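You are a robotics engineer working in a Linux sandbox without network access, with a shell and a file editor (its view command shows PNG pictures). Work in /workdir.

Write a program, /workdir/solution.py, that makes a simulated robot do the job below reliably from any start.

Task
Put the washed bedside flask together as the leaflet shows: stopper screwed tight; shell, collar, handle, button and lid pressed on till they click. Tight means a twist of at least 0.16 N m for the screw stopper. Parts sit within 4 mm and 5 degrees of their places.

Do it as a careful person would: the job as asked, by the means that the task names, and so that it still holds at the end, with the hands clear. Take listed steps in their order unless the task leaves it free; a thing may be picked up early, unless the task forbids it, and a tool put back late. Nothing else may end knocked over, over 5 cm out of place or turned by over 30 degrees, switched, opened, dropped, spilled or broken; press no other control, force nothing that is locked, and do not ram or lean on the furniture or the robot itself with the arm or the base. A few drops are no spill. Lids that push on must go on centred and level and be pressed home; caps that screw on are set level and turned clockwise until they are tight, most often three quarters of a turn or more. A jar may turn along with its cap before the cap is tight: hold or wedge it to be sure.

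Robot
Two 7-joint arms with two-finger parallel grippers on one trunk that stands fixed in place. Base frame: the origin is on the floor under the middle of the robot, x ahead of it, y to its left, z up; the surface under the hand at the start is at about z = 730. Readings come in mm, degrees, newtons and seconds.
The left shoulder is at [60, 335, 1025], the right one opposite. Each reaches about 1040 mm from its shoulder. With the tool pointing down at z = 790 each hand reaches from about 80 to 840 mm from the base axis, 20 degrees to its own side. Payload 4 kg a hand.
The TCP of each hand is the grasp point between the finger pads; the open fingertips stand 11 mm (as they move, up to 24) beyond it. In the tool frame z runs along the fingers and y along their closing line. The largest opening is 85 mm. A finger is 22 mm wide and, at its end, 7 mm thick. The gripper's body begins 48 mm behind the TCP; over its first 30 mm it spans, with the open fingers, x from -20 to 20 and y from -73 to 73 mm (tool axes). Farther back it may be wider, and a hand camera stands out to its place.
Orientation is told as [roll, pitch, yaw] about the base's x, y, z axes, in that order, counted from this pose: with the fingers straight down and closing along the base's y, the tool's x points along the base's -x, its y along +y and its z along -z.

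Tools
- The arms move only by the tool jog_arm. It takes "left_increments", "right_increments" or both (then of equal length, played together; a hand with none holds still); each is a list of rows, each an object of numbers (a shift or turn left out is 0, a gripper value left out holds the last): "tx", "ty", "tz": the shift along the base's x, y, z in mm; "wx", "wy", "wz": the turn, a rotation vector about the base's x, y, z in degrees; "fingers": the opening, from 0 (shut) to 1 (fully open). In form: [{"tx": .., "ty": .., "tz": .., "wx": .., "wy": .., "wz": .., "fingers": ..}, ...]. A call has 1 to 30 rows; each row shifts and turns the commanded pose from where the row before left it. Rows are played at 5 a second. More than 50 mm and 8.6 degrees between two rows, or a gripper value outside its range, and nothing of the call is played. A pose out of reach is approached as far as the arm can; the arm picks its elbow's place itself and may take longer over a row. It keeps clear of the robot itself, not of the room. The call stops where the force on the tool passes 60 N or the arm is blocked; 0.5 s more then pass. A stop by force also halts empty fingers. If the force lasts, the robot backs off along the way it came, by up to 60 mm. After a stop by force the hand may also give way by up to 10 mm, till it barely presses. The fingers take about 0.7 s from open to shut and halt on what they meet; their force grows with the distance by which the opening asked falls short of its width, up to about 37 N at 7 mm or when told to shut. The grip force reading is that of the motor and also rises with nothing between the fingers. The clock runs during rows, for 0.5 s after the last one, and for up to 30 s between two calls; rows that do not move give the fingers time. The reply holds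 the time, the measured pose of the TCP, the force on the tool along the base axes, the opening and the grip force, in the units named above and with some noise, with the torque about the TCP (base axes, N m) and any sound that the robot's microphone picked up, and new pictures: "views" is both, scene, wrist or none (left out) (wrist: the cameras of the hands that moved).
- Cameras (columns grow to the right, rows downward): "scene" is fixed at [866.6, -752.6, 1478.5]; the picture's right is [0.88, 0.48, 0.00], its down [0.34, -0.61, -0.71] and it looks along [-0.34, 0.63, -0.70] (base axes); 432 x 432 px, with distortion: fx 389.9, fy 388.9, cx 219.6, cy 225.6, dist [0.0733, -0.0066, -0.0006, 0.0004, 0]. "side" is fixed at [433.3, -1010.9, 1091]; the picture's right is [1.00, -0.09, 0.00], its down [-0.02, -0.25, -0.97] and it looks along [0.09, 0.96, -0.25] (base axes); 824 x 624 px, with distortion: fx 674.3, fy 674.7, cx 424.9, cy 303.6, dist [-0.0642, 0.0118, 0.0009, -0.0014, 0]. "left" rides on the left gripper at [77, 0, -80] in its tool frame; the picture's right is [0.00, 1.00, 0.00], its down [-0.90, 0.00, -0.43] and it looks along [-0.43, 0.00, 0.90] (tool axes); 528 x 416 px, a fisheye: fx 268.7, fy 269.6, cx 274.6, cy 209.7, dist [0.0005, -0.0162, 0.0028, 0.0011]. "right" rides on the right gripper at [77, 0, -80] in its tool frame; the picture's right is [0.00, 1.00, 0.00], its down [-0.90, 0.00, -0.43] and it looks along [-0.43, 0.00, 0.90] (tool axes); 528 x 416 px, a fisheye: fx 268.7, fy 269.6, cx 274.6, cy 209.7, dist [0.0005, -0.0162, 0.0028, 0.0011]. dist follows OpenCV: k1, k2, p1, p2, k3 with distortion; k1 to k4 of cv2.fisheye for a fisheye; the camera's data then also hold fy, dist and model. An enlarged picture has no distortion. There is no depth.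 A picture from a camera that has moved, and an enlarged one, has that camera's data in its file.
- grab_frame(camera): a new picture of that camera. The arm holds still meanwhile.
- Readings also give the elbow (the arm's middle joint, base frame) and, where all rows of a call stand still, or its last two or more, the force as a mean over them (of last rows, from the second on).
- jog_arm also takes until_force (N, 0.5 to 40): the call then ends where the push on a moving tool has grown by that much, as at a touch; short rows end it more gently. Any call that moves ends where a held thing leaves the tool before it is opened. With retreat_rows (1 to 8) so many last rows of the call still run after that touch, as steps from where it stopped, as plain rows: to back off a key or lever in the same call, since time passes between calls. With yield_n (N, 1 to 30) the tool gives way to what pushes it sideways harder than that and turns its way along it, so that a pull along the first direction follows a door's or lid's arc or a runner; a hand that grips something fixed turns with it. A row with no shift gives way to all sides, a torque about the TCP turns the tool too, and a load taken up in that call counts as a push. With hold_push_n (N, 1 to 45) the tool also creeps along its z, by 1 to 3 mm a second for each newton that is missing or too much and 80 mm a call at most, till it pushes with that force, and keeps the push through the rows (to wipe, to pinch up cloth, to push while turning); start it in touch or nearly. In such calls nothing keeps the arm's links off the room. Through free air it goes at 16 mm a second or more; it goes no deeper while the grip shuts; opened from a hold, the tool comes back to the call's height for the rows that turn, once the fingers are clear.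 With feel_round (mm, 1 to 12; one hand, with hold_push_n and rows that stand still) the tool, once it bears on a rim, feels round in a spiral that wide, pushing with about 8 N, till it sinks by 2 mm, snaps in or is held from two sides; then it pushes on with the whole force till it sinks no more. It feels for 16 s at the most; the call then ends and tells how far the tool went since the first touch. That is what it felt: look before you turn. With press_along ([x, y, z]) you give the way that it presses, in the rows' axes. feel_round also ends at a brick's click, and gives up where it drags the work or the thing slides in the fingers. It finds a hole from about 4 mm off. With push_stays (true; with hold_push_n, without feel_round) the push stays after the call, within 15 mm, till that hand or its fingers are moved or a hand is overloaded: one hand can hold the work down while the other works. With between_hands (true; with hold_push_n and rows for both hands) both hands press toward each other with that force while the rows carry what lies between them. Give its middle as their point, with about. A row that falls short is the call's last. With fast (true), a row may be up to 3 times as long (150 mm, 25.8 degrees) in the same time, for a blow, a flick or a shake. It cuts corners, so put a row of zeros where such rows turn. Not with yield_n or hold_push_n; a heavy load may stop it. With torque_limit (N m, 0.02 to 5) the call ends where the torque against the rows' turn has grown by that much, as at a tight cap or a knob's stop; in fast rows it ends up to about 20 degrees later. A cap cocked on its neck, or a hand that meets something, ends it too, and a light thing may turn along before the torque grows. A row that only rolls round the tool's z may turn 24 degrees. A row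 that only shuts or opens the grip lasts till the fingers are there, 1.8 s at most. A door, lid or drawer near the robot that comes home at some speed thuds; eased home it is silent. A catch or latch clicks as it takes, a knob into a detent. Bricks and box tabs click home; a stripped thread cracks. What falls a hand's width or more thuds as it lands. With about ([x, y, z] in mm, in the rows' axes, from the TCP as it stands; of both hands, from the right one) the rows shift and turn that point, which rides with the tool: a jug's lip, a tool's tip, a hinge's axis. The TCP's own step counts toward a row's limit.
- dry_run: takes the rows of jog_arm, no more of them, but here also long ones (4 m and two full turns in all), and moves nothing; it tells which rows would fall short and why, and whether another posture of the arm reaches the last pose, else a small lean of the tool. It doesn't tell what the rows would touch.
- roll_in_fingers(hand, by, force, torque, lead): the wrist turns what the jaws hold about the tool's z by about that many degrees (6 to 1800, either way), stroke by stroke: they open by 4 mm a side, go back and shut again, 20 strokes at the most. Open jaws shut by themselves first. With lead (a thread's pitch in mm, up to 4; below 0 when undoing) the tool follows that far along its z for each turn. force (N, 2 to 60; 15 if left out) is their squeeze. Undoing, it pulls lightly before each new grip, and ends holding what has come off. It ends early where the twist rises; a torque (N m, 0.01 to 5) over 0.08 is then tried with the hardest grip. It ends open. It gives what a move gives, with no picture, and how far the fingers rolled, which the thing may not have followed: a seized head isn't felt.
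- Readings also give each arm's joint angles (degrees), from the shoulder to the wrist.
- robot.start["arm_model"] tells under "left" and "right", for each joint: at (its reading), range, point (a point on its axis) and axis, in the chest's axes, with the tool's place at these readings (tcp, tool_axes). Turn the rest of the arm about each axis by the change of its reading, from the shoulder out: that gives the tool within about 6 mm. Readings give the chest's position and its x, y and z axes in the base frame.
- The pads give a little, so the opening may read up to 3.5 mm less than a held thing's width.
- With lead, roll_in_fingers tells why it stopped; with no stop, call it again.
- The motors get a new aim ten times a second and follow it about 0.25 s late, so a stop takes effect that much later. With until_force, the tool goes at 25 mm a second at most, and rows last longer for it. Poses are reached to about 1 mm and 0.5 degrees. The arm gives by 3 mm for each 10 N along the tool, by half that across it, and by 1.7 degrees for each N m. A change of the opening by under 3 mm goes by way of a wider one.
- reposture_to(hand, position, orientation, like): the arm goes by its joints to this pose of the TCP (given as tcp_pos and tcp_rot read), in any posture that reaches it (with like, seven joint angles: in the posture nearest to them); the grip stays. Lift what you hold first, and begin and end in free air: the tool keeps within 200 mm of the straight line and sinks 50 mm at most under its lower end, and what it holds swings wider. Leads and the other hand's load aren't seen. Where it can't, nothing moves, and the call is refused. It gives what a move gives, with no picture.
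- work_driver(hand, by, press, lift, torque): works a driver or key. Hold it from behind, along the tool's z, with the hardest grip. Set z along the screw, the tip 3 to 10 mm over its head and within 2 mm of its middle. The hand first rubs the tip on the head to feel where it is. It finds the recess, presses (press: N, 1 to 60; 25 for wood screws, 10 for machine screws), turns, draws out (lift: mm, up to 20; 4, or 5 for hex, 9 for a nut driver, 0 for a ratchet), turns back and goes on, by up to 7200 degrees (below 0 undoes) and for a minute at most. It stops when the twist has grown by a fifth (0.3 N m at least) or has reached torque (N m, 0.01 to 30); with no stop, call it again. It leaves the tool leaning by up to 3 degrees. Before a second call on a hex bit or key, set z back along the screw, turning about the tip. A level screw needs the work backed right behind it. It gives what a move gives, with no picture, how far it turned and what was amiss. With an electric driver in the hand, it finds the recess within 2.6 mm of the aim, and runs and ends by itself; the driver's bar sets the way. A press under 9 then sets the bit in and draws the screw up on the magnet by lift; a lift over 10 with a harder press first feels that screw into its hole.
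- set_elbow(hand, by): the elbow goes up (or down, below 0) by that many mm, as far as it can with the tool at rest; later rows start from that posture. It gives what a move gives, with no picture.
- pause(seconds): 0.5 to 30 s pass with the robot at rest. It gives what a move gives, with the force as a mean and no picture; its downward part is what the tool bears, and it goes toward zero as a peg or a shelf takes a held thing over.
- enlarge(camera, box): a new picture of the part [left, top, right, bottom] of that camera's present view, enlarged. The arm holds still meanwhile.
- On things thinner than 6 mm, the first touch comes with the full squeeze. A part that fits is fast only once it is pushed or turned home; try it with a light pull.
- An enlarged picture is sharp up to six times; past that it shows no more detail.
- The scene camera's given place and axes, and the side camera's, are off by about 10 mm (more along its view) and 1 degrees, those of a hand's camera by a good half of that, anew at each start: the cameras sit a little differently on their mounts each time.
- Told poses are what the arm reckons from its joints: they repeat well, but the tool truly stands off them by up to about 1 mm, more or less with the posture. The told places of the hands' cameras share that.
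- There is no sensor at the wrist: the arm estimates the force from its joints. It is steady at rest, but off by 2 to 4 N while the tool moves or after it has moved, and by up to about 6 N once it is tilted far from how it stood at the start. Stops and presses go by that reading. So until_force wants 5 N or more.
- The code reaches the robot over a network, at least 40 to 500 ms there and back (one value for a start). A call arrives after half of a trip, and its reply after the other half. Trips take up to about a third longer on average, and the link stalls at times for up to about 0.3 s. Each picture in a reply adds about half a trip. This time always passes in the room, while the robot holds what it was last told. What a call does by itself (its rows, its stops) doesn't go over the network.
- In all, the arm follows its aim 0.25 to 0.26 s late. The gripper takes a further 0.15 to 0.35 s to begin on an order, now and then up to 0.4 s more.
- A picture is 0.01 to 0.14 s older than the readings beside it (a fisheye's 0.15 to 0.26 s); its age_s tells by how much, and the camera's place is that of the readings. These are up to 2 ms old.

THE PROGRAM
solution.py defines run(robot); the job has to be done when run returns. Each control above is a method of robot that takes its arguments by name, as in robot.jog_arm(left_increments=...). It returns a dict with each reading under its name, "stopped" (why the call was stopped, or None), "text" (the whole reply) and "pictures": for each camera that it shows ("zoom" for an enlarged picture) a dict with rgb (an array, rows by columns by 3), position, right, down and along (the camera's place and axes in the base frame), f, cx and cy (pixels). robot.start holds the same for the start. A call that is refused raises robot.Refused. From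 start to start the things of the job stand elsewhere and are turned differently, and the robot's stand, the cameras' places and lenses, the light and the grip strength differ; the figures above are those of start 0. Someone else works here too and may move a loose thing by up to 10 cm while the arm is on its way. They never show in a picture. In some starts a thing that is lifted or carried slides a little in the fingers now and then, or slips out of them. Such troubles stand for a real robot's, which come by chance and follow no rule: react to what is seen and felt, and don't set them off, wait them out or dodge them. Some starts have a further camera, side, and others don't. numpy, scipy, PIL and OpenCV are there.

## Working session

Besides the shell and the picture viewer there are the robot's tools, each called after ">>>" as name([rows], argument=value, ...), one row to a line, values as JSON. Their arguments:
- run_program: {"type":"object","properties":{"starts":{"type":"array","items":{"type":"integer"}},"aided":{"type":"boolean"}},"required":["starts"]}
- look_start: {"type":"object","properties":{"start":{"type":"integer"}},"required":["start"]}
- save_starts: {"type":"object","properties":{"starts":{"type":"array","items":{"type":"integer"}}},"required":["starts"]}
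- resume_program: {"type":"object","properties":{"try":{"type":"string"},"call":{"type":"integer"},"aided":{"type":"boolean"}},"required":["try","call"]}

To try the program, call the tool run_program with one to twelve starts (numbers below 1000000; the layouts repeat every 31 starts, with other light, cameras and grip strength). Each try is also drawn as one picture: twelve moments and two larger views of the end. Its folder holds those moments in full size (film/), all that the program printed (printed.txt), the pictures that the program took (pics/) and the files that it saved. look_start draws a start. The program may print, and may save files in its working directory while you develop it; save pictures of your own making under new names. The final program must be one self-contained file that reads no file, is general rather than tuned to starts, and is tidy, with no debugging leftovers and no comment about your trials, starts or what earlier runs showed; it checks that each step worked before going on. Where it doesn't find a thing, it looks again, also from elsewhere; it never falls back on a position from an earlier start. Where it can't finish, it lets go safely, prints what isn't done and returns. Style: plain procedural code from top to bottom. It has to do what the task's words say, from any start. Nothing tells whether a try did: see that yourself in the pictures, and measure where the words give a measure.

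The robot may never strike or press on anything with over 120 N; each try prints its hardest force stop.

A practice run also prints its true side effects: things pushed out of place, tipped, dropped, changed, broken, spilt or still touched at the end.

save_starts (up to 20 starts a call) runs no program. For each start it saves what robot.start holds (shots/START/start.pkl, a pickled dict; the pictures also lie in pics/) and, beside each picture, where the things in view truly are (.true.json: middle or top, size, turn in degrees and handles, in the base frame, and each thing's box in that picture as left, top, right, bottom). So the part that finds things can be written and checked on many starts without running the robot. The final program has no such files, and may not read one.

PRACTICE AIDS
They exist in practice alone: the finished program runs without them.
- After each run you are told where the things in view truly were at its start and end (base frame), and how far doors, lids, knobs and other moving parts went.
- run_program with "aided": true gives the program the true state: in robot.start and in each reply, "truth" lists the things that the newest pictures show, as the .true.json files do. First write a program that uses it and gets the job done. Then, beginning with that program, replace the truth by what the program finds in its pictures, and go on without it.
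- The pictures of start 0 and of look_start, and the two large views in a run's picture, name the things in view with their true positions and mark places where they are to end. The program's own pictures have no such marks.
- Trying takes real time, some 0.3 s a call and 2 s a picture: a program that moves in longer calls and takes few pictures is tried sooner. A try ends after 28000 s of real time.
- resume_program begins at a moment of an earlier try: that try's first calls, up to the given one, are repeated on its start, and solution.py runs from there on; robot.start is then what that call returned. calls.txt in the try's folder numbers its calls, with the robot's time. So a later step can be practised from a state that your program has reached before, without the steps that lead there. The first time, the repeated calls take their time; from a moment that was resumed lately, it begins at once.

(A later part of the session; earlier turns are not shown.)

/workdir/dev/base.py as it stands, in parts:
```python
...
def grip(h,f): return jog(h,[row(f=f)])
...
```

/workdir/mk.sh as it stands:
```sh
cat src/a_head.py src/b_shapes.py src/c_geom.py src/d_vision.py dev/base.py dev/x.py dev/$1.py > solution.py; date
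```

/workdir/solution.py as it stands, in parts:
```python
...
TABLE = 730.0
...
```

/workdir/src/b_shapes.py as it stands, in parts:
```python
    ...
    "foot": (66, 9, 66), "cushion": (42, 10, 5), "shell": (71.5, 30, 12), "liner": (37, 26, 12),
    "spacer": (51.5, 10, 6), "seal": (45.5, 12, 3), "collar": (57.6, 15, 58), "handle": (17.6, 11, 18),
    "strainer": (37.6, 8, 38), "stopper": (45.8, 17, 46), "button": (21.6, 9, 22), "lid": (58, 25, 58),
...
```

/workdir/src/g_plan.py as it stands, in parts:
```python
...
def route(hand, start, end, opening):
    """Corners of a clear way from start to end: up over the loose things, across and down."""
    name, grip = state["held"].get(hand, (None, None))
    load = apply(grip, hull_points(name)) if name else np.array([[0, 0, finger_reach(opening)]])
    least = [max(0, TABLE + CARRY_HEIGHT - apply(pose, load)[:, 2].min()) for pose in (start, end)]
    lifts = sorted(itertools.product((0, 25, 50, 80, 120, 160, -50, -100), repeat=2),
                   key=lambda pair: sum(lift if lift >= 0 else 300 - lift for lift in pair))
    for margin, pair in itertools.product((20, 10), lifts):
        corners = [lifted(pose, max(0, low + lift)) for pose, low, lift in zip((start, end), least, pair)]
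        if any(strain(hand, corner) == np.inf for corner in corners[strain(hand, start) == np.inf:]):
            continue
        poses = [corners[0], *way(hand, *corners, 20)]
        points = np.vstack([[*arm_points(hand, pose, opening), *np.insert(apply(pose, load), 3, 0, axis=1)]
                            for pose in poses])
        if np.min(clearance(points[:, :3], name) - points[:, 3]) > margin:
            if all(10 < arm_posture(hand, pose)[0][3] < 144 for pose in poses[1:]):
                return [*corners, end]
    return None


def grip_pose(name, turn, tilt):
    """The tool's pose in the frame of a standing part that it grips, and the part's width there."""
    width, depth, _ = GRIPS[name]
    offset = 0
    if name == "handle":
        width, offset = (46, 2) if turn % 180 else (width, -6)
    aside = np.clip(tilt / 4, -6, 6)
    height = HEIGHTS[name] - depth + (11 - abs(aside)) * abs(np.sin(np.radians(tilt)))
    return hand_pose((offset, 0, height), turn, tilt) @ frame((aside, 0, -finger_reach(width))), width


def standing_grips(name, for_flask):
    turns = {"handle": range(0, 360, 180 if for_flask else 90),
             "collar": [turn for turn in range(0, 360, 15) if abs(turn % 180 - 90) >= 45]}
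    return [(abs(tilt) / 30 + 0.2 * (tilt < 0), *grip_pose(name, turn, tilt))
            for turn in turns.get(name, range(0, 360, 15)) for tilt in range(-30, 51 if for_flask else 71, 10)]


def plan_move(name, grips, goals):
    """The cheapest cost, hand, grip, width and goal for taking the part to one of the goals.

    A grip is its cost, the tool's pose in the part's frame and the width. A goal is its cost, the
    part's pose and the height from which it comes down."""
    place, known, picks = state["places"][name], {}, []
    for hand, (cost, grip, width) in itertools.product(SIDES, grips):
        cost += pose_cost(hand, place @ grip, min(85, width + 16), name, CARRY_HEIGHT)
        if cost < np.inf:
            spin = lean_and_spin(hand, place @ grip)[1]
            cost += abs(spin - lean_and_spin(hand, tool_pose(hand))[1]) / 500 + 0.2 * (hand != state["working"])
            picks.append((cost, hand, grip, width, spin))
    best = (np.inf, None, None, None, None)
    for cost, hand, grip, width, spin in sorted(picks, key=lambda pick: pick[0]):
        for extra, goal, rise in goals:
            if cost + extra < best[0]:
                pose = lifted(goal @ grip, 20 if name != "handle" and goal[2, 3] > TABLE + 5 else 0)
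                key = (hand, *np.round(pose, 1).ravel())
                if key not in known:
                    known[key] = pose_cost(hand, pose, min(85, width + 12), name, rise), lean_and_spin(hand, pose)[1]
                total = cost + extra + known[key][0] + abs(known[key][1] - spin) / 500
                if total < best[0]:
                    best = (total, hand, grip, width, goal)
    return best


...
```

```bash
cd /workdir && sed -i 's/corners\[strain(hand, start) == np.inf:\]/corners[int(strain(hand, start) == np.inf):]/' src/g_plan.py && export OPENBLAS_NUM_THREADS=1 && (timeout 550 python dev/mock.py 0 $(seq 0 15) > v/m1.txt 2>&1 & timeout 550 python dev/mock.py 0 $(seq 16 30) > v/m2.txt 2>&1; wait); cat v/m1.txt v/m2.txt
```

```text
0 8s stay1.5/0.0 foo>T:r0,0.0 cus:r20,0.8 col:r0,5.3 han>T:r20,1.0 han:r30,3.6 forkr150,0.6 but:r20,1.4 lid:r30,1.6
1 8s stay0.2/0.0 lin:r10,0.5 col:r0,5.6 han>T:r0,0.1 han:r-30,3.8 str:r30,1.4 sto:r10,0.4 forkr165,0.6 but:l-20,2.0 lid:r20,1.4
2 9s stay3.2/0.5 foo>T:l0,0.5 lin:r10,0.6 spa:r0,1.5 sea:r-10,1.1 col>T:r20,1.3 col:r0,6.2 han>T:r40,2.1 han:l-30,4.6 str:r50,2.4 forkr165,0.7
3 9s stay0.0/0.0 sea:l-10,1.6 col:l0,5.3 han>T:r0,0.4 han:r30,4.0 forkr165,0.7
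4 9s stay1.5/0.0 foo>T:r0,0.0 cus:r20,0.9 col>T:r40,2.0 col:r0,5.7 han>T:r20,0.8 han:l-30,4.1 str:r10,0.6 forkl90,0.8
5 8s stay1.9/0.2 foo>T:l0,0.2 cus:r20,0.9 lin:l40,1.6 spa:r10,1.6 col:l20,5.0 han:r30,4.0 str:r10,0.5 forkr-60,0.3 lid:r20,1.2
6 10s stay2.0/0.8 foo>T:r0,0.8 lin:r30,1.4 col>T:r10,0.9 col:r0,6.1 han>T:r50,2.8 han:l-30,4.4 sto:r-20,1.1 forkl75,0.5
7 9s stay0.5/0.2 col:r0,5.8 han>T:r0,0.0 han:l-30,4.0 forkl45,0.7
8 8s stay4.6/0.5 foo>T:r0,0.5 col>T:r30,1.1 col:r0,5.4 han>T:r0,0.1 han:l30,4.3 str:r20,1.0 forkr150,0.8
9 7s stay0.0/0.0 sea:r-10,1.3 col:r0,4.5 han:r-30,3.8 forkr135,0.7 lid:r-10,1.0
10 7s stay0.0/0.0 lin:l10,0.5 col>T:r20,0.9 col:r0,5.9 han>T:r40,2.2 han:r20,4.3 forkl-150,0.5 lid:r10,0.9
11 10s stay0.2/0.0 sea:l-20,1.4 col:l0,4.9 han>T:l0,0.1 han:r-30,4.0 forkr-60,0.7 but:l-20,1.7
12 9s stay0.4/0.2 cus:r10,0.4 col>T:r20,1.1 col:r0,6.1 han>T:r60,2.8 han:r-30,3.7 forkr165,0.6 lid:r30,1.7
13 10s stay0.2/0.0 col>T:r0,0.4 col:r0,6.0 han>T:r10,0.8 han:l10,4.5 sto:l20,0.8 forkl105,0.9 but:l10,0.9 lid:r30,1.8
14 9s stay1.0/0.4 cus:r-20,1.0 lin:l10,0.6 col:r0,4.8 han:l30,3.9 forkl-165,0.6
15 8s stay1.3/1.2 cus:r10,0.7 she:l20,1.0 col>T:r10,0.6 col:r0,5.8 han>T:l30,1.3 han:r10,5.2 forkl75,0.2 but:r20,1.4 lid:r10,1.2
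16 8s stay2.6/1.3 foo>T:r0,1.3 lin:r20,0.9 spa:l10,1.6 col:r30,5.8 han>T:r0,0.1 han:r30,4.0 sto:r-20,1.0 forkl-165,0.6 but:r50,3.6
17 8s stay5.6/1.5 foo>T:r10,1.5 she:l20,0.9 lin:l30,1.0 col:r40,5.9 han:l30,3.9 str:r30,1.2 forkl90,0.5 but:r-10,1.6 lid:r20,1.4
18 8s stay1.0/0.7 cus:r-10,0.7 she:l10,0.5 col:r0,5.6 han>T:r0,0.3 han:l-30,4.1 sto:r-30,1.6 forkl180,0.6 but:r-20,1.7 lid:r-10,1.1
19 9s stay0.0/0.0 lin:l10,0.3 sea:l-10,1.5 col:r0,5.3 han>T:r0,0.0 han:l-30,4.0 forkl-150,0.6
20 10s stay1.5/2.7 cus:l20,1.3 spa:l10,1.5 col:l0,4.2 han:r30,3.8 str:l20,1.1 forkr-75,0.4 but:l30,1.8 lid>T:r30,1.3
21 8s stay0.2/0.0 lin:l10,0.3 spa:l10,1.4 col>T:r30,1.8 col:r0,5.6 han>T:r10,0.6 han:l30,3.9 forkl90,0.6 lid:r10,0.8
22 7s stay1.1/0.6 cus:r10,0.4 lin:r20,0.9 sea:l10,0.8 col>T:r40,2.1 col:l0,4.3 han:r30,3.9 str:r20,0.7 sto:l10,0.5 forkr165,0.4 but:l20,1.2 lid:r20,1.5
23 8s stay0.3/0.1 lin:l20,0.8 col:r30,5.8 han:r30,3.8 forkr150,0.8 but:r-10,1.5 lid:r20,1.3
24 9s stay0.4/0.4 sea:l-10,1.0 col:l0,5.1 han>T:l0,0.1 han:l30,3.9 forkr180,0.9
25 7s stay2.5/0.2 foo>T:r0,0.2 spa:l-10,1.6 col:l0,4.6 han:l30,3.6 sto:r-10,0.7 forkl-150,0.8 but:r-10,1.3 lid:l-10,1.2
26 7s stay1.3/0.5 foo>T:r0,0.5 col>T:r30,1.3 col:r0,6.0 han>T:r30,1.1 han:l-20,4.9 sto:r10,0.4 forkl180,0.6 but:r10,0.9 lid:r10,1.1
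27 11s stay0.0/0.0 lin:l10,0.4 spa:l10,1.4 col>T:r50,2.8 col:r0,4.6 han:r30,3.9 sto:r10,0.3 forkr-60,0.7 but:r10,0.9 lid:r20,1.2
28 11s stay0.7/0.3 she:l10,0.5 col>T:r20,0.9 col:r0,5.9 han>T:r30,1.8 han:r0,4.6 str:r10,0.4 sto:r-10,0.7 forkl75,0.4
29 9s stay0.3/0.0 col:r0,5.1 han:r30,3.9 str:r-10,0.8 sto:r10,0.5 forkr150,0.7 lid:r-10,1.2
30 9s stay1.6/0.0 foo>T:r0,0.0 cus:r-10,1.0 lin:l10,0.4 col>T:l40,2.5 col:l0,5.0 han>T:l0,0.1 han:l30,4.2 str:l20,0.7 forkl-165,0.7
```

```bash
cd /workdir && cat dev/base.py dev/x.py dev/e6.py dev/e8.py
```

```text
import numpy as np, pickle, cv2
from scipy.spatial.transform import Rotation as Rot
DOWN=np.diag([-1.,1.,-1.])
S={}
LOG=[]
def take(r):
    if 'left_tcp_pos' in r: S['r']=r
    return r
def pose(h):
    r=S['r']
    return np.array(r[h+'_tcp_pos'],float), Rot.from_euler('xyz',r[h+'_tcp_rot'],degrees=True).as_matrix()@DOWN
def ori(yaw,tilt=0):
    return Rot.from_euler('yz',[-tilt,yaw],degrees=True).as_matrix()@DOWN
def row(t=(0,0,0),w=(0,0,0),f=None):
    d=dict(zip(('tx','ty','tz','wx','wy','wz'),map(float,[*t,*w])))
    if f is not None: d['fingers']=float(np.clip(f/85,0,1))
    return d
def jog(h,rows,**k):
    for i in range(0,len(rows),30):
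        r=take(S['robot'].jog_arm(**{h+'_increments':rows[i:i+30]},**k))
        if r['stopped']: print('STOP',r['stopped'][:70]); break
    return r
def rows_to(h,p,R=None,step=45,f=None):
    p0,R0=pose(h)
    d=np.array(p,float)-p0
    w=Rot.from_matrix(R@R0.T).as_rotvec(degrees=True) if R is not None else np.zeros(3)
    n=int(max(1,np.ceil(np.linalg.norm(d)/step),np.ceil(np.linalg.norm(w)/8)))
    return [row(d/n,w/n,f) for _ in range(n)]
def go(h,p,R=None,step=45,f=None,**k):
    return jog(h,rows_to(h,p,R,step,f),**k)
def grip(h,f): return jog(h,[row(f=f)])
def snap(cam,box=None,tag=''):
    r=S['robot'].enlarge(camera=cam,box=box) if box else S['robot'].grab_frame(camera=cam)
    pic=r['pictures']['zoom' if box else cam]
    LOG.append(dict(tag=tag,cam=cam,pic=pic,truth=r.get('truth'),r={k:v for k,v in S['r'].items() if k not in('pictures',)}))
    return r
def save():
    pickle.dump(LOG,open('log.pkl','wb'))
def truth(r=None):
    return {t['name'].split()[-1]:t for t in (r or S['r']).get('truth',[])}
def brief(h,tag=''):
    r=S['r']; print(tag,'t',r['t'],r[h+'_tcp_pos'],r[h+'_tcp_rot'],'F',r[h+'_contact_force'],'T',r[h+'_ft_torque'],'op',r[h+'_opening'],r[h+'_grip_force'],'|',r['stopped'],'|',[l for l in r['text'].split('\n') if not l.startswith(('left_','right_','chest','t:'))])
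def side_box(P,half,cam='side'):
    c=S['robot'].start['pictures'][cam]
    d=np.array(P)-c['position']; z=d@c['along']
    u=c['cx']+c['f']*(d@c['right'])/z; v=c['cy']+c['f']*(d@c['down'])/z; s=c['f']*half/z
    H,W=c['rgb'].shape[:2]
    return [int(max(0,u-s)),int(max(0,v-s)),int(min(W,u+s)),int(min(H,v+s))]
def init(robot):
    S['robot']=robot; take(robot.start)
np.set_printoptions(precision=2,suppress=True,linewidth=170)
state={'mount':{'right':frame([5.11,-2.05,-10],[-.54,.51,-.19]),'left':frame([1.55,7.02,3.18],[.23,-.19,-.08])}}
E=np.eye(6)
XY={'foot':(383.7,3.2),'cushion':(426.5,254),'liner':(386.3,-183.5),'spacer':(456.2,170.3),'seal':(545.8,198.3),'strainer':(351.85,-89.15),'shell':(555.8,106.9),'collar':(570.9,-257.85),'stopper':(625.8,-153.1),'button':(375.3,196.4),'lid':(326.7,-334.85),'handle':(502.2,-67.1)}
H={n:max(p[1] for p in v) for n,v in PROFILES.items()}; H['handle']=117
def tool(h):
    p,R=pose(h); T=frame(p); T[:3,:3]=R; return T
def still(h,n=2): return jog(h,[row()]*n)
def fine(h,p,R=None):
    jog(h,rows_to(h,p,R)+[row()]*2)
    for i in range(2):
        if np.linalg.norm(pose(h)[0]-p)>.25: jog(h,rows_to(h,p,R)+[row()]*2)
def b2(h,tag=''):
    r=S['r']; print(tag,r[h+'_tcp_pos'],r[h+'_tcp_rot'],'F',r[h+'_contact_force'],'Tz',r[h+'_ft_torque'][2],'op',r[h+'_opening'],r[h+'_grip_force'],*[l for l in r['text'].split('\n') if not l.startswith(('left','right','chest','t:','stopped'))])
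def grid(r,s):
    g=np.arange(-r,r+.01,s); return np.array([(a,b,0) for a in g for b in g])
def look(h,n,T,tag):
    c=S['robot'].start['pictures'].get(h) or LENS; Tt=tool(h)
    M=frame([77,0,-80]); M[:3,:3]=np.array([[0,1,0],[-.9033,0,-.429],[-.429,0,.9033]]).T
    v={'told':Tt@M,'hand':h,'lens':c}
    uv=project(v,apply(T,outline(n,apply(inverse(T),camera_pose(v)[:3,3]))[:,:3]))
    m=(uv.min(0)+uv.max(0))/2; s=max(44,(uv.max(0)-uv.min(0)).max()/2+15)
    r=snap(h,[int(max(0,m[0]-s)),int(max(0,m[1]-s)),int(min(528,m[0]+s)),int(min(416,m[1]+s))],tag+' '+n)
    LOG[-1]['T']=T
    return make_view(h,r['pictures']['zoom'],Tt,S['r'][h+'_opening'])
def measure(h,n,T,tag,fr=(0,1),others=()):
    v=look(h,n,T,tag); g=grid(4,1); T=frame(g[slide_search([v],n,T,g,1,others).argmax()])@T
    T,q=refine([v],n,T,E[list(fr)],others=others); print('  ',tag,n,T[:3,3],turn_of(T),round(q,2)); return T
def turn_to(h,yaw):
    cur=S.setdefault('yaw'+h,None)
    c=heading(-pose(h)[1][:,0]); c=(c+10)%360-10 if h=='left' else -((10-c)%360-10)
    yaw=yaw%360 if h=='left' else -(-yaw%360)
    n=int(abs(yaw-c)/20)+1; jog(h,[row(w=-pose(h)[1][:,2]*(yaw-c)/n)]*n)
def up(h,z=1100):
    p=pose(h)[0]; go(h,[p[0],p[1],z])
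def pick(h,n,w,depth,yaw,sq=7,off=0,pyaw=0):
    o='left' if h=='right' else 'right'
    go(o,[300,420 if o=='left' else -420,1100])
    up(h); turn_to(h,yaw); R=ori(yaw); T=frame([*XY[n],730],[0,0,pyaw])
    p=apply(T,[off,0,H[n]-depth+finger_reach(w)])
    go(h,[p[0],p[1],1100],R,f=min(85,w+16)); fine(h,p+[0,0,40],R); fine(h,p,R)
    grip(h,w-sq); still(h); b2(h,'gripped')
    T=measure(h,n,T,'grip',(0,1,5) if n in BOXES else (0,1)); G=inverse(tool(h))@T; print('   in hand',G[:3,3])
    go(h,p+[0,0,20],R,step=10); up(h,1130 if n in('liner','shell') else 1100)
    return G
def place(h,n,G,axis,zb,pyaw=None,hover=30,force=6,target=None):
    if pyaw is not None:
        Tt=frame([0,0,0],[0,0,pyaw])@inverse(G); turn_to(h,heading(-Tt[:,0]))
    else: pyaw=heading((tool(h)@G)[:,0])
    at=lambda xy,z:frame([*xy,z],[0,0,pyaw])@inverse(G)
    Tt=at(axis,zb+hover); R=Tt[:3,:3]
    p=Tt[:3,3]-R[:,0]*(45 if n in('shell','liner','collar') else 30); go(h,[p[0],p[1],pose(h)[0][2]],R); fine(h,p+[0,0,25],R)
    T=tool(h)@G; print('   held expected',T[:3,3],turn_of(T)); measure(h,n,T,'held',(0,1,2,3,4))
    if target: axis=measure(h,target[0],frame([*axis,target[1]],[0,0,S.get('cyaw',0)]),'target',(0,1,2),others=[(n,T)])[:2,3]
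    fine(h,at(axis,zb+hover)[:3,3],R); b2(h,'hover')
    jog(h,[row((0,0,-(hover+4)/30))]*30,until_force=force); b2(h,'touch %.1f'%((tool(h)@G)[2,3]-730))
    return axis
def press(h,G,F=40,step=1):
    for i in range(9):
        jog(h,[row((0,0,-step))]); b2(h,'  press %.1f'%((tool(h)@G)[2,3]-730))
        if abs(S['r'][h+'_contact_force'][2])>F or S['r']['stopped']: break
def release(h,n,w):
    grip(h,min(85,w+14)); up(h,pose(h)[0][2]+70); r=snap(h,None,'after '+n)
    for k,t in truth(r).items():
        if k in (n,'foot','collar') and np.hypot(t['centre'][0]-384,t['centre'][1])<80: print('     T',k,t['centre'],t['yaw'],t['tilt'],t['foot_top_z'])
    up(h)
LENS=dict(f=268.7,fy=269.6,cx=274.6,cy=209.7,dist=[0.0005,-0.0162,0.0028,0.0011],model='fisheye')
def click(h,G,F=14):
    for i in range(14):
        if 'snap' in S['r']['text'] or 'click' in S['r']['text'] or S['r'][h+'_contact_force'][2]>F: break
        jog(h,[row((0,0,-.7))]); b2(h,'  click %.1f'%((tool(h)@G)[2,3]-730))
def tr(*names):
    T=truth(); return ' '.join(f"{n}:{T[n]['yaw']},{T[n]['foot_top_z'][0]}" for n in names if n in T)
def run(robot):
    init(robot)
    h='right'; G=inverse(tool(h))@frame([384.5,2.9,941.0])
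    try:
        jog(h,[row((0,0,4))]); grip(h,58); jog(h,[row(w=(0,0,20))]*14); fine(h,[384.7,3,980.5]); grip(h,0); b2(h,'regrip'); snap(h); still(h,1)
        C=frame([384.8,3,882],[0,0,truth()['collar']['yaw']]); y=heading(C[:,0]); l='left'
        R=ori(y,-70); p=apply(C,[84,0,36]); print(S['r']['left_joint angles'])
        go(l,p-R[:,2]*130+[150,0,0],ori(y+40,-20),f=30); go(l,p-R[:,2]*90,R); b2(l); fine(l,p,R); b2(l); print(S['r']['left_joint angles'])
        snap('side')
        r=jog(h,[row((0,0,-4/18),(0,0,-20))]*8); b2(h,tr('stopper','collar','foot'))
        F0=np.array(take(robot.pause(seconds=1))['left_contact_force']); print(F0)
        for i in range(30):
            r=jog(h,[row(w=(0,0,-4))]); ex=[l for l in r['text'].split('\n') if l.startswith(('heard','stop'))]
            r=take(robot.pause(seconds=.6)); F=(np.array(r['left_contact_force'])-F0)@C[:3,:3]
            print(r['right_tcp_rot'][2],[truth()[k]['yaw'] for k in('stopper','collar','handle','foot') if k in truth()],F,r['right_contact_force'],r['right_ft_torque'][2],ex)
            if ex or abs(F[1])>7: break
    finally: save()
def run(robot):
    init(robot)
    h='right'; l='left'; ax=np.array([384.7,3])
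    try:
        jog(h,[row((0,0,4))]); grip(h,58); jog(h,[row(w=(0,0,20))]*14); fine(h,[384.7,3,980.5]); grip(h,0)
        C=frame([384.8,3,882],[0,0,87]); y=87
        R=ori(y,-70); p=apply(C,[84,0,36])
        go(l,p-R[:,2]*130+[150,0,0],ori(y+40,-20),f=30); go(l,p-R[:,2]*90,R); go(l,p,R)
        r=jog(h,[row((0,0,-4/18),(0,0,-20))]*8); b2(h,tr('stopper','collar','foot'))
        F0=np.array(take(robot.pause(seconds=1))['left_contact_force'])
        for i in range(30):
            r=jog(h,[row(w=(0,0,-4))]); r=take(robot.pause(seconds=.6)); F=(np.array(r['left_contact_force'])-F0)@C[:3,:3]
            print(r['right_tcp_rot'][2],F,r['right_ft_torque'][2])
            if abs(F[1])>3: break
        jog(h,[row(w=(0,0,3))]*2); grip(h,58); up(h)
        go(l,p-R[:,2]*90,R); go(l,[450,350,1100],ori(180)); S['cyaw']=80
        T=truth(snap('scene')); print(T['stopper'],T['foot']); ax=np.array(T['stopper']['centre'][:2])
        h='right'; G=pick(h,'button',21.6,9,180,sq=40); ax=place(h,'button',G,ax,961,hover=20,target=('stopper',938.5),force=5); click(h,G); press(h,G,7); release(h,'button',22)
        h='right'; G=pick(h,'lid',58,25,180,sq=60); ax=place(h,'lid',G,ax,945,hover=45,target=('stopper',938.5),force=5); click(h,G); click(h,G); press(h,G,7); release(h,'lid',58)
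        snap('side',[250,150,650,500])
    finally: save()
```

View /workdir/start0/pics/000_side.png

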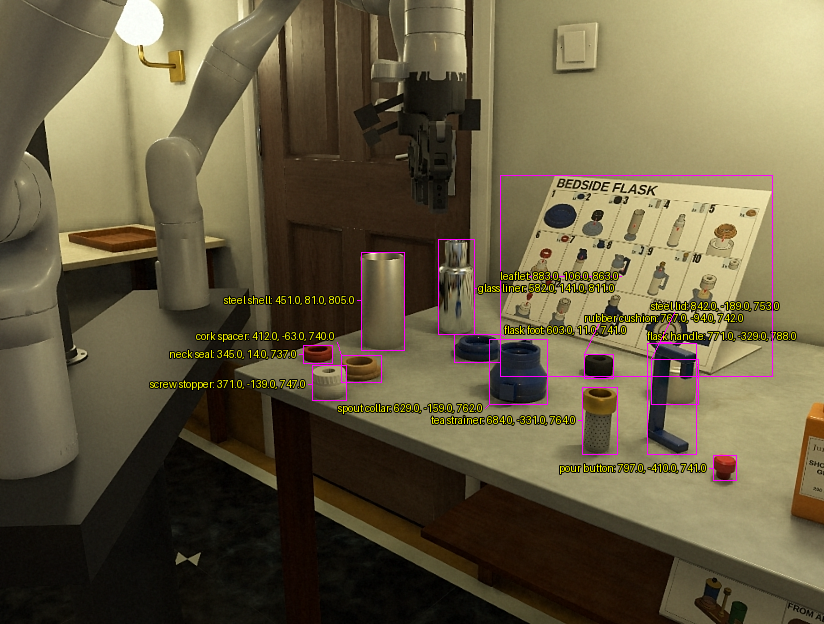

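```bash
cd /workdir && python - <<'E'
import re
p='src/g_plan.py'; s=open(p).read()
s=s.replace('''    return [(abs(tilt) / 30 + 0.2 * (tilt < 0), *grip_pose(name, turn, tilt))
            for turn in turns.get(name, range(0, 360, 15)) for tilt in range(-30, 51 if for_flask else 71, 10)]
''','''    grips = [(tilt / 30 if tilt >= 0 else -tilt / 8, *grip_pose(name, turn, tilt))
             for turn in turns.get(name, range(0, 360, 15))
             for tilt in (range(-10, 51, 10) if for_flask else range(-30, 71, 10))]
    return [grip for grip in grips if not (for_flask and name == "handle" and grip[1][0, 2] > 0.2)]
''')
s=s.replace('20 if name != "handle" and goal[2, 3] > TABLE + 5 else 0','20 if goal[2, 3] > TABLE + 5 else 0')
s=s.replace('(width, -6)','(width, -8)')
open(p,'w').write(s)
p='src/b_shapes.py'; s=open(p).read()
s=s.replace('"handle": (17.6, 11, 18)','"handle": (17.6, 8.5, 18)')
open(p,'w').write(s)
E
export OPENBLAS_NUM_THREADS=1 && (timeout 550 python dev/mock.py 1 $(seq 0 15) > v/m1.txt 2>&1 & timeout 550 python dev/mock.py 1 $(seq 16 30) > v/m2.txt 2>&1; wait); cat v/m1.txt v/m2.txt; df -h /workdir | tail -1; ls runs/013_start29 runs/013_start29/pics; tail -5 runs/013_start29/calls.txt | cut -c1-200; cat runs/013_start29/pics/*zoom.json | head -30
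```

```text
0 7s stay1.5/0.0 foo>T:r0,0.0 cus:r20,0.8 col:r0,3.1 han:r20,2.0 forkl-165,0.6 but:r20,1.4 lid:r30,1.6
1 6s stay0.2/0.0 lin:r10,0.5 col:r0,1.8 str:r30,1.3 sto:r10,0.4 forkr-75,0.4 lid:r20,1.4
2 6s stay3.2/0.5 foo>T:l0,0.5 lin:r10,0.6 spa:r0,1.5 sea:r20,1.3 col:r30,4.7 han:r50,2.7 str:r50,2.4 forkr-60,0.6
3 6s stay0.0/0.0 sea:l-10,2.3 col:l0,2.1 forkl75,0.8
4 8s stay1.5/0.0 foo>T:r0,0.0 cus:r30,1.4 col:r40,4.0 han:l10,1.5 str:r10,0.6 forkr-75,0.6 lid:r50,3.2
5 7s stay1.9/0.2 foo>T:l0,0.2 cus:r20,0.9 lin:l40,1.6 spa:r10,1.6 col:l10,2.1 str:r10,0.5 forkr-60,0.3 lid:r20,1.2
6 9s stay2.0/0.8 foo>T:r0,0.8 lin:r30,1.4 col>T:r10,0.9 col:r0,6.1 han>T:r70,3.8 str:l10,0.3 sto:r-10,1.9 forkl75,0.5
7 8s stay0.5/0.2 col:r0,2.4 forkr120,0.8
8 7s stay4.6/0.5 foo>T:r0,0.5 col:r30,2.5 str:r20,1.0 forkr-60,0.7
9 8s stay0.0/0.0 col:r0,1.9 forkr135,0.7 lid:r-10,1.7
10 8s stay0.0/0.0 lin:l10,0.5 col>T:r20,0.9 col:r0,6.0 han>T:r40,2.2 forkr150,0.6 lid:r10,0.9
11 9s stay0.2/0.0 sea>T:l-20,2.8 col:l0,1.7 forkr165,0.7 but:l40,3.2
12 8s stay0.4/0.2 cus:r10,0.4 col>T:r20,1.1 col:r0,6.1 HANDLE-FAIL forkr165,0.6 lid:r30,1.7
13 7s stay0.2/0.0 col:r0,2.4 han:r10,1.8 sto:l20,0.7 forkr-75,0.4 but:l10,0.9 lid:r30,1.8
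14 9s stay1.0/0.4 cus:r20,1.7 lin:l10,0.6 col:r0,2.1 forkl-165,0.6
15 6s stay1.3/1.2 cus:r10,0.7 she:l20,1.0 col>T:r10,0.5 col:r0,5.8 han>T:r30,1.2 forkl90,0.4 but:r20,1.3 lid:r10,1.2
16 7s stay2.6/1.3 foo>T:r0,1.3 lin:r20,0.9 spa:l10,1.6 col:r30,2.2 sto:l30,2.1 forkl-165,0.6 but:r50,3.9
17 7s stay5.6/1.5 foo>T:r10,1.5 she:l20,0.9 lin:l30,1.0 col:r40,4.8 han:r10,2.4 str:r30,1.2 forkl90,0.5 but:r-10,2.4 lid:r20,1.4
18 8s stay1.0/0.7 cus:r-10,1.4 she:l10,0.5 col:r0,1.7 sto:r-10,1.8 forkl75,0.3 but>T:r-20,2.7 lid:r10,1.5
19 9s stay0.0/0.0 lin:l10,0.3 sea:l-10,2.2 col:r0,2.1 forkr150,0.6
20 6s stay1.5/2.7 cus:l20,1.3 spa:l10,1.5 col:l0,6.0 han>T:r30,1.3 str:l20,1.0 forkr-75,0.4 but:l30,1.8 lid>T:r30,1.3
21 8s stay0.2/0.0 lin:l10,0.3 spa:l10,1.4 col>T:r30,1.7 col:r0,6.1 han>T:r10,0.4 forkl-165,0.6 lid:r10,0.8
22 8s stay1.1/0.6 cus:r10,0.4 lin:r20,0.9 sea:l10,0.8 col:r40,4.8 han:r40,2.4 str:r20,0.8 sto:l10,0.5 forkr-75,0.2 but:l20,1.2 lid:r20,1.5
23 6s stay0.3/0.1 lin:l20,0.8 col:r40,4.9 han:l40,2.8 forkl90,0.6 lid:r20,1.3
24 8s stay0.4/0.4 sea:l10,1.6 col:r0,1.8 forkr-45,0.7 but:r40,3.0
25 10s stay2.5/0.2 foo>T:r0,0.2 spa:l10,2.2 col:r0,1.9 sto:r30,1.2 forkr165,0.6 but:r-10,1.9
26 7s stay1.1/0.5 lin:r10,0.3 col:r30,4.5 han:l50,2.4 str:r10,0.5 sto:r20,0.8 forkl105,0.7 but:r10,1.0 lid:r10,1.1
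27 10s stay0.0/0.0 lin:l10,0.4 spa:l10,1.4 col>T:r50,2.7 col:r0,6.2 han>T:r20,1.5 han:r10,1.1 sto:r10,0.4 forkr-60,0.7 but:r10,0.9 lid:r20,1.2
28 8s stay0.7/0.3 she:l10,0.5 col>T:r20,0.8 col:r0,5.8 han>T:r40,1.8 str:r10,0.4 forkl75,0.4
29 8s stay0.3/0.0 col:r0,1.8 str:r-10,2.3 sto:r10,0.5 forkl-150,0.7 lid:r-10,1.9
30 7s stay1.6/0.0 foo>T:r0,0.0 cus:r20,1.2 lin:l10,0.4 col:l40,3.0 str:l20,0.8 forkl75,0.5
/dev/vda        252G  2.1G   80G   3% /
runs/013_start29:
calls.txt
film
film.png
log.pkl
pics
printed.txt
solution.py

runs/013_start29/pics:
461_scene.json
461_scene.png
474_zoom.json
474_zoom.png
481_zoom.json
481_zoom.png
482_zoom.json
482_zoom.png
491_right.json
491_right.png
504_zoom.json
504_zoom.png
512_zoom.json
512_zoom.png
513_zoom.json
513_zoom.png
530_right.json
530_right.png
532_zoom.json
532_zoom.png
475 674.4 s jog_arm
476 675.5 s jog_arm
477 675.7 s grab_frame
478 676.9 s jog_arm
479 677.0 s enlarge
{"position": [452.2, 197.0, 848.1], "right": [0.0015, -1.0, -0.0027], "down": [-0.9035, -0.0026, 0.4286], "along": [-0.4286, 0.0019, -0.9035], "f": 1521.5, "cx": 334.6, "cy": -35.8, "age_s": 0.222}{"position": [414.4, 4.7, 1124.4], "right": [0.0021, -1.0, -0.0024], "down": [-0.9062, -0.0028, 0.423], "along": [-0.423, 0.0013, -0.9062], "f": 1523.6, "cx": 346.6, "cy": -24.7, "age_s": 0.224}{"position": [414.4, 4.7, 1124.3], "right": [0.002, -1.0, -0.0022], "down": [-0.9062, -0.0027, 0.423], "along": [-0.423, 0.0012, -0.9062], "f": 1262.6, "cx": 318.0, "cy": 473.0, "age_s": 0.208}{"position": [403.9, -334.3, 851.6], "right": [0.0016, -1.0, 0.0036], "down": [-0.8995, 0.0002, 0.4369], "along": [-0.4369, -0.0039, -0.8995], "f": 713.6, "cx": 312.5, "cy": 87.8, "age_s": 0.227}{"position": [415.4, 4.6, 1136.6], "right": [-0.0001, -1.0, 0.0045], "down": [-0.896, 0.0021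, 0.444], "along": [-0.444, -0.0039, -0.896], "f": 705.7, "cx": 311.8, "cy": 94.4, "age_s": 0.221}{"position": [415.4, 4.6, 1136.6], "right": [-0.0001, -1.0, 0.0044], "down": [-0.896, 0.002, 0.444], "along": [-0.444, -0.0039, -0.896], "f": 1313.1, "cx": 328.4, "cy": 531.0, "age_s": 0.206}{"position": [206.0, 734.2, 1031.5], "right": [-0.9606, -0.2778, 0.0], "down": [-0.0598, 0.2067, -0.9766], "along": [0.2713, -0.9381, -0.2152], "f": 1358.2, "cx": 366.1, "cy": 274.6, "age_s": 0.062}
```

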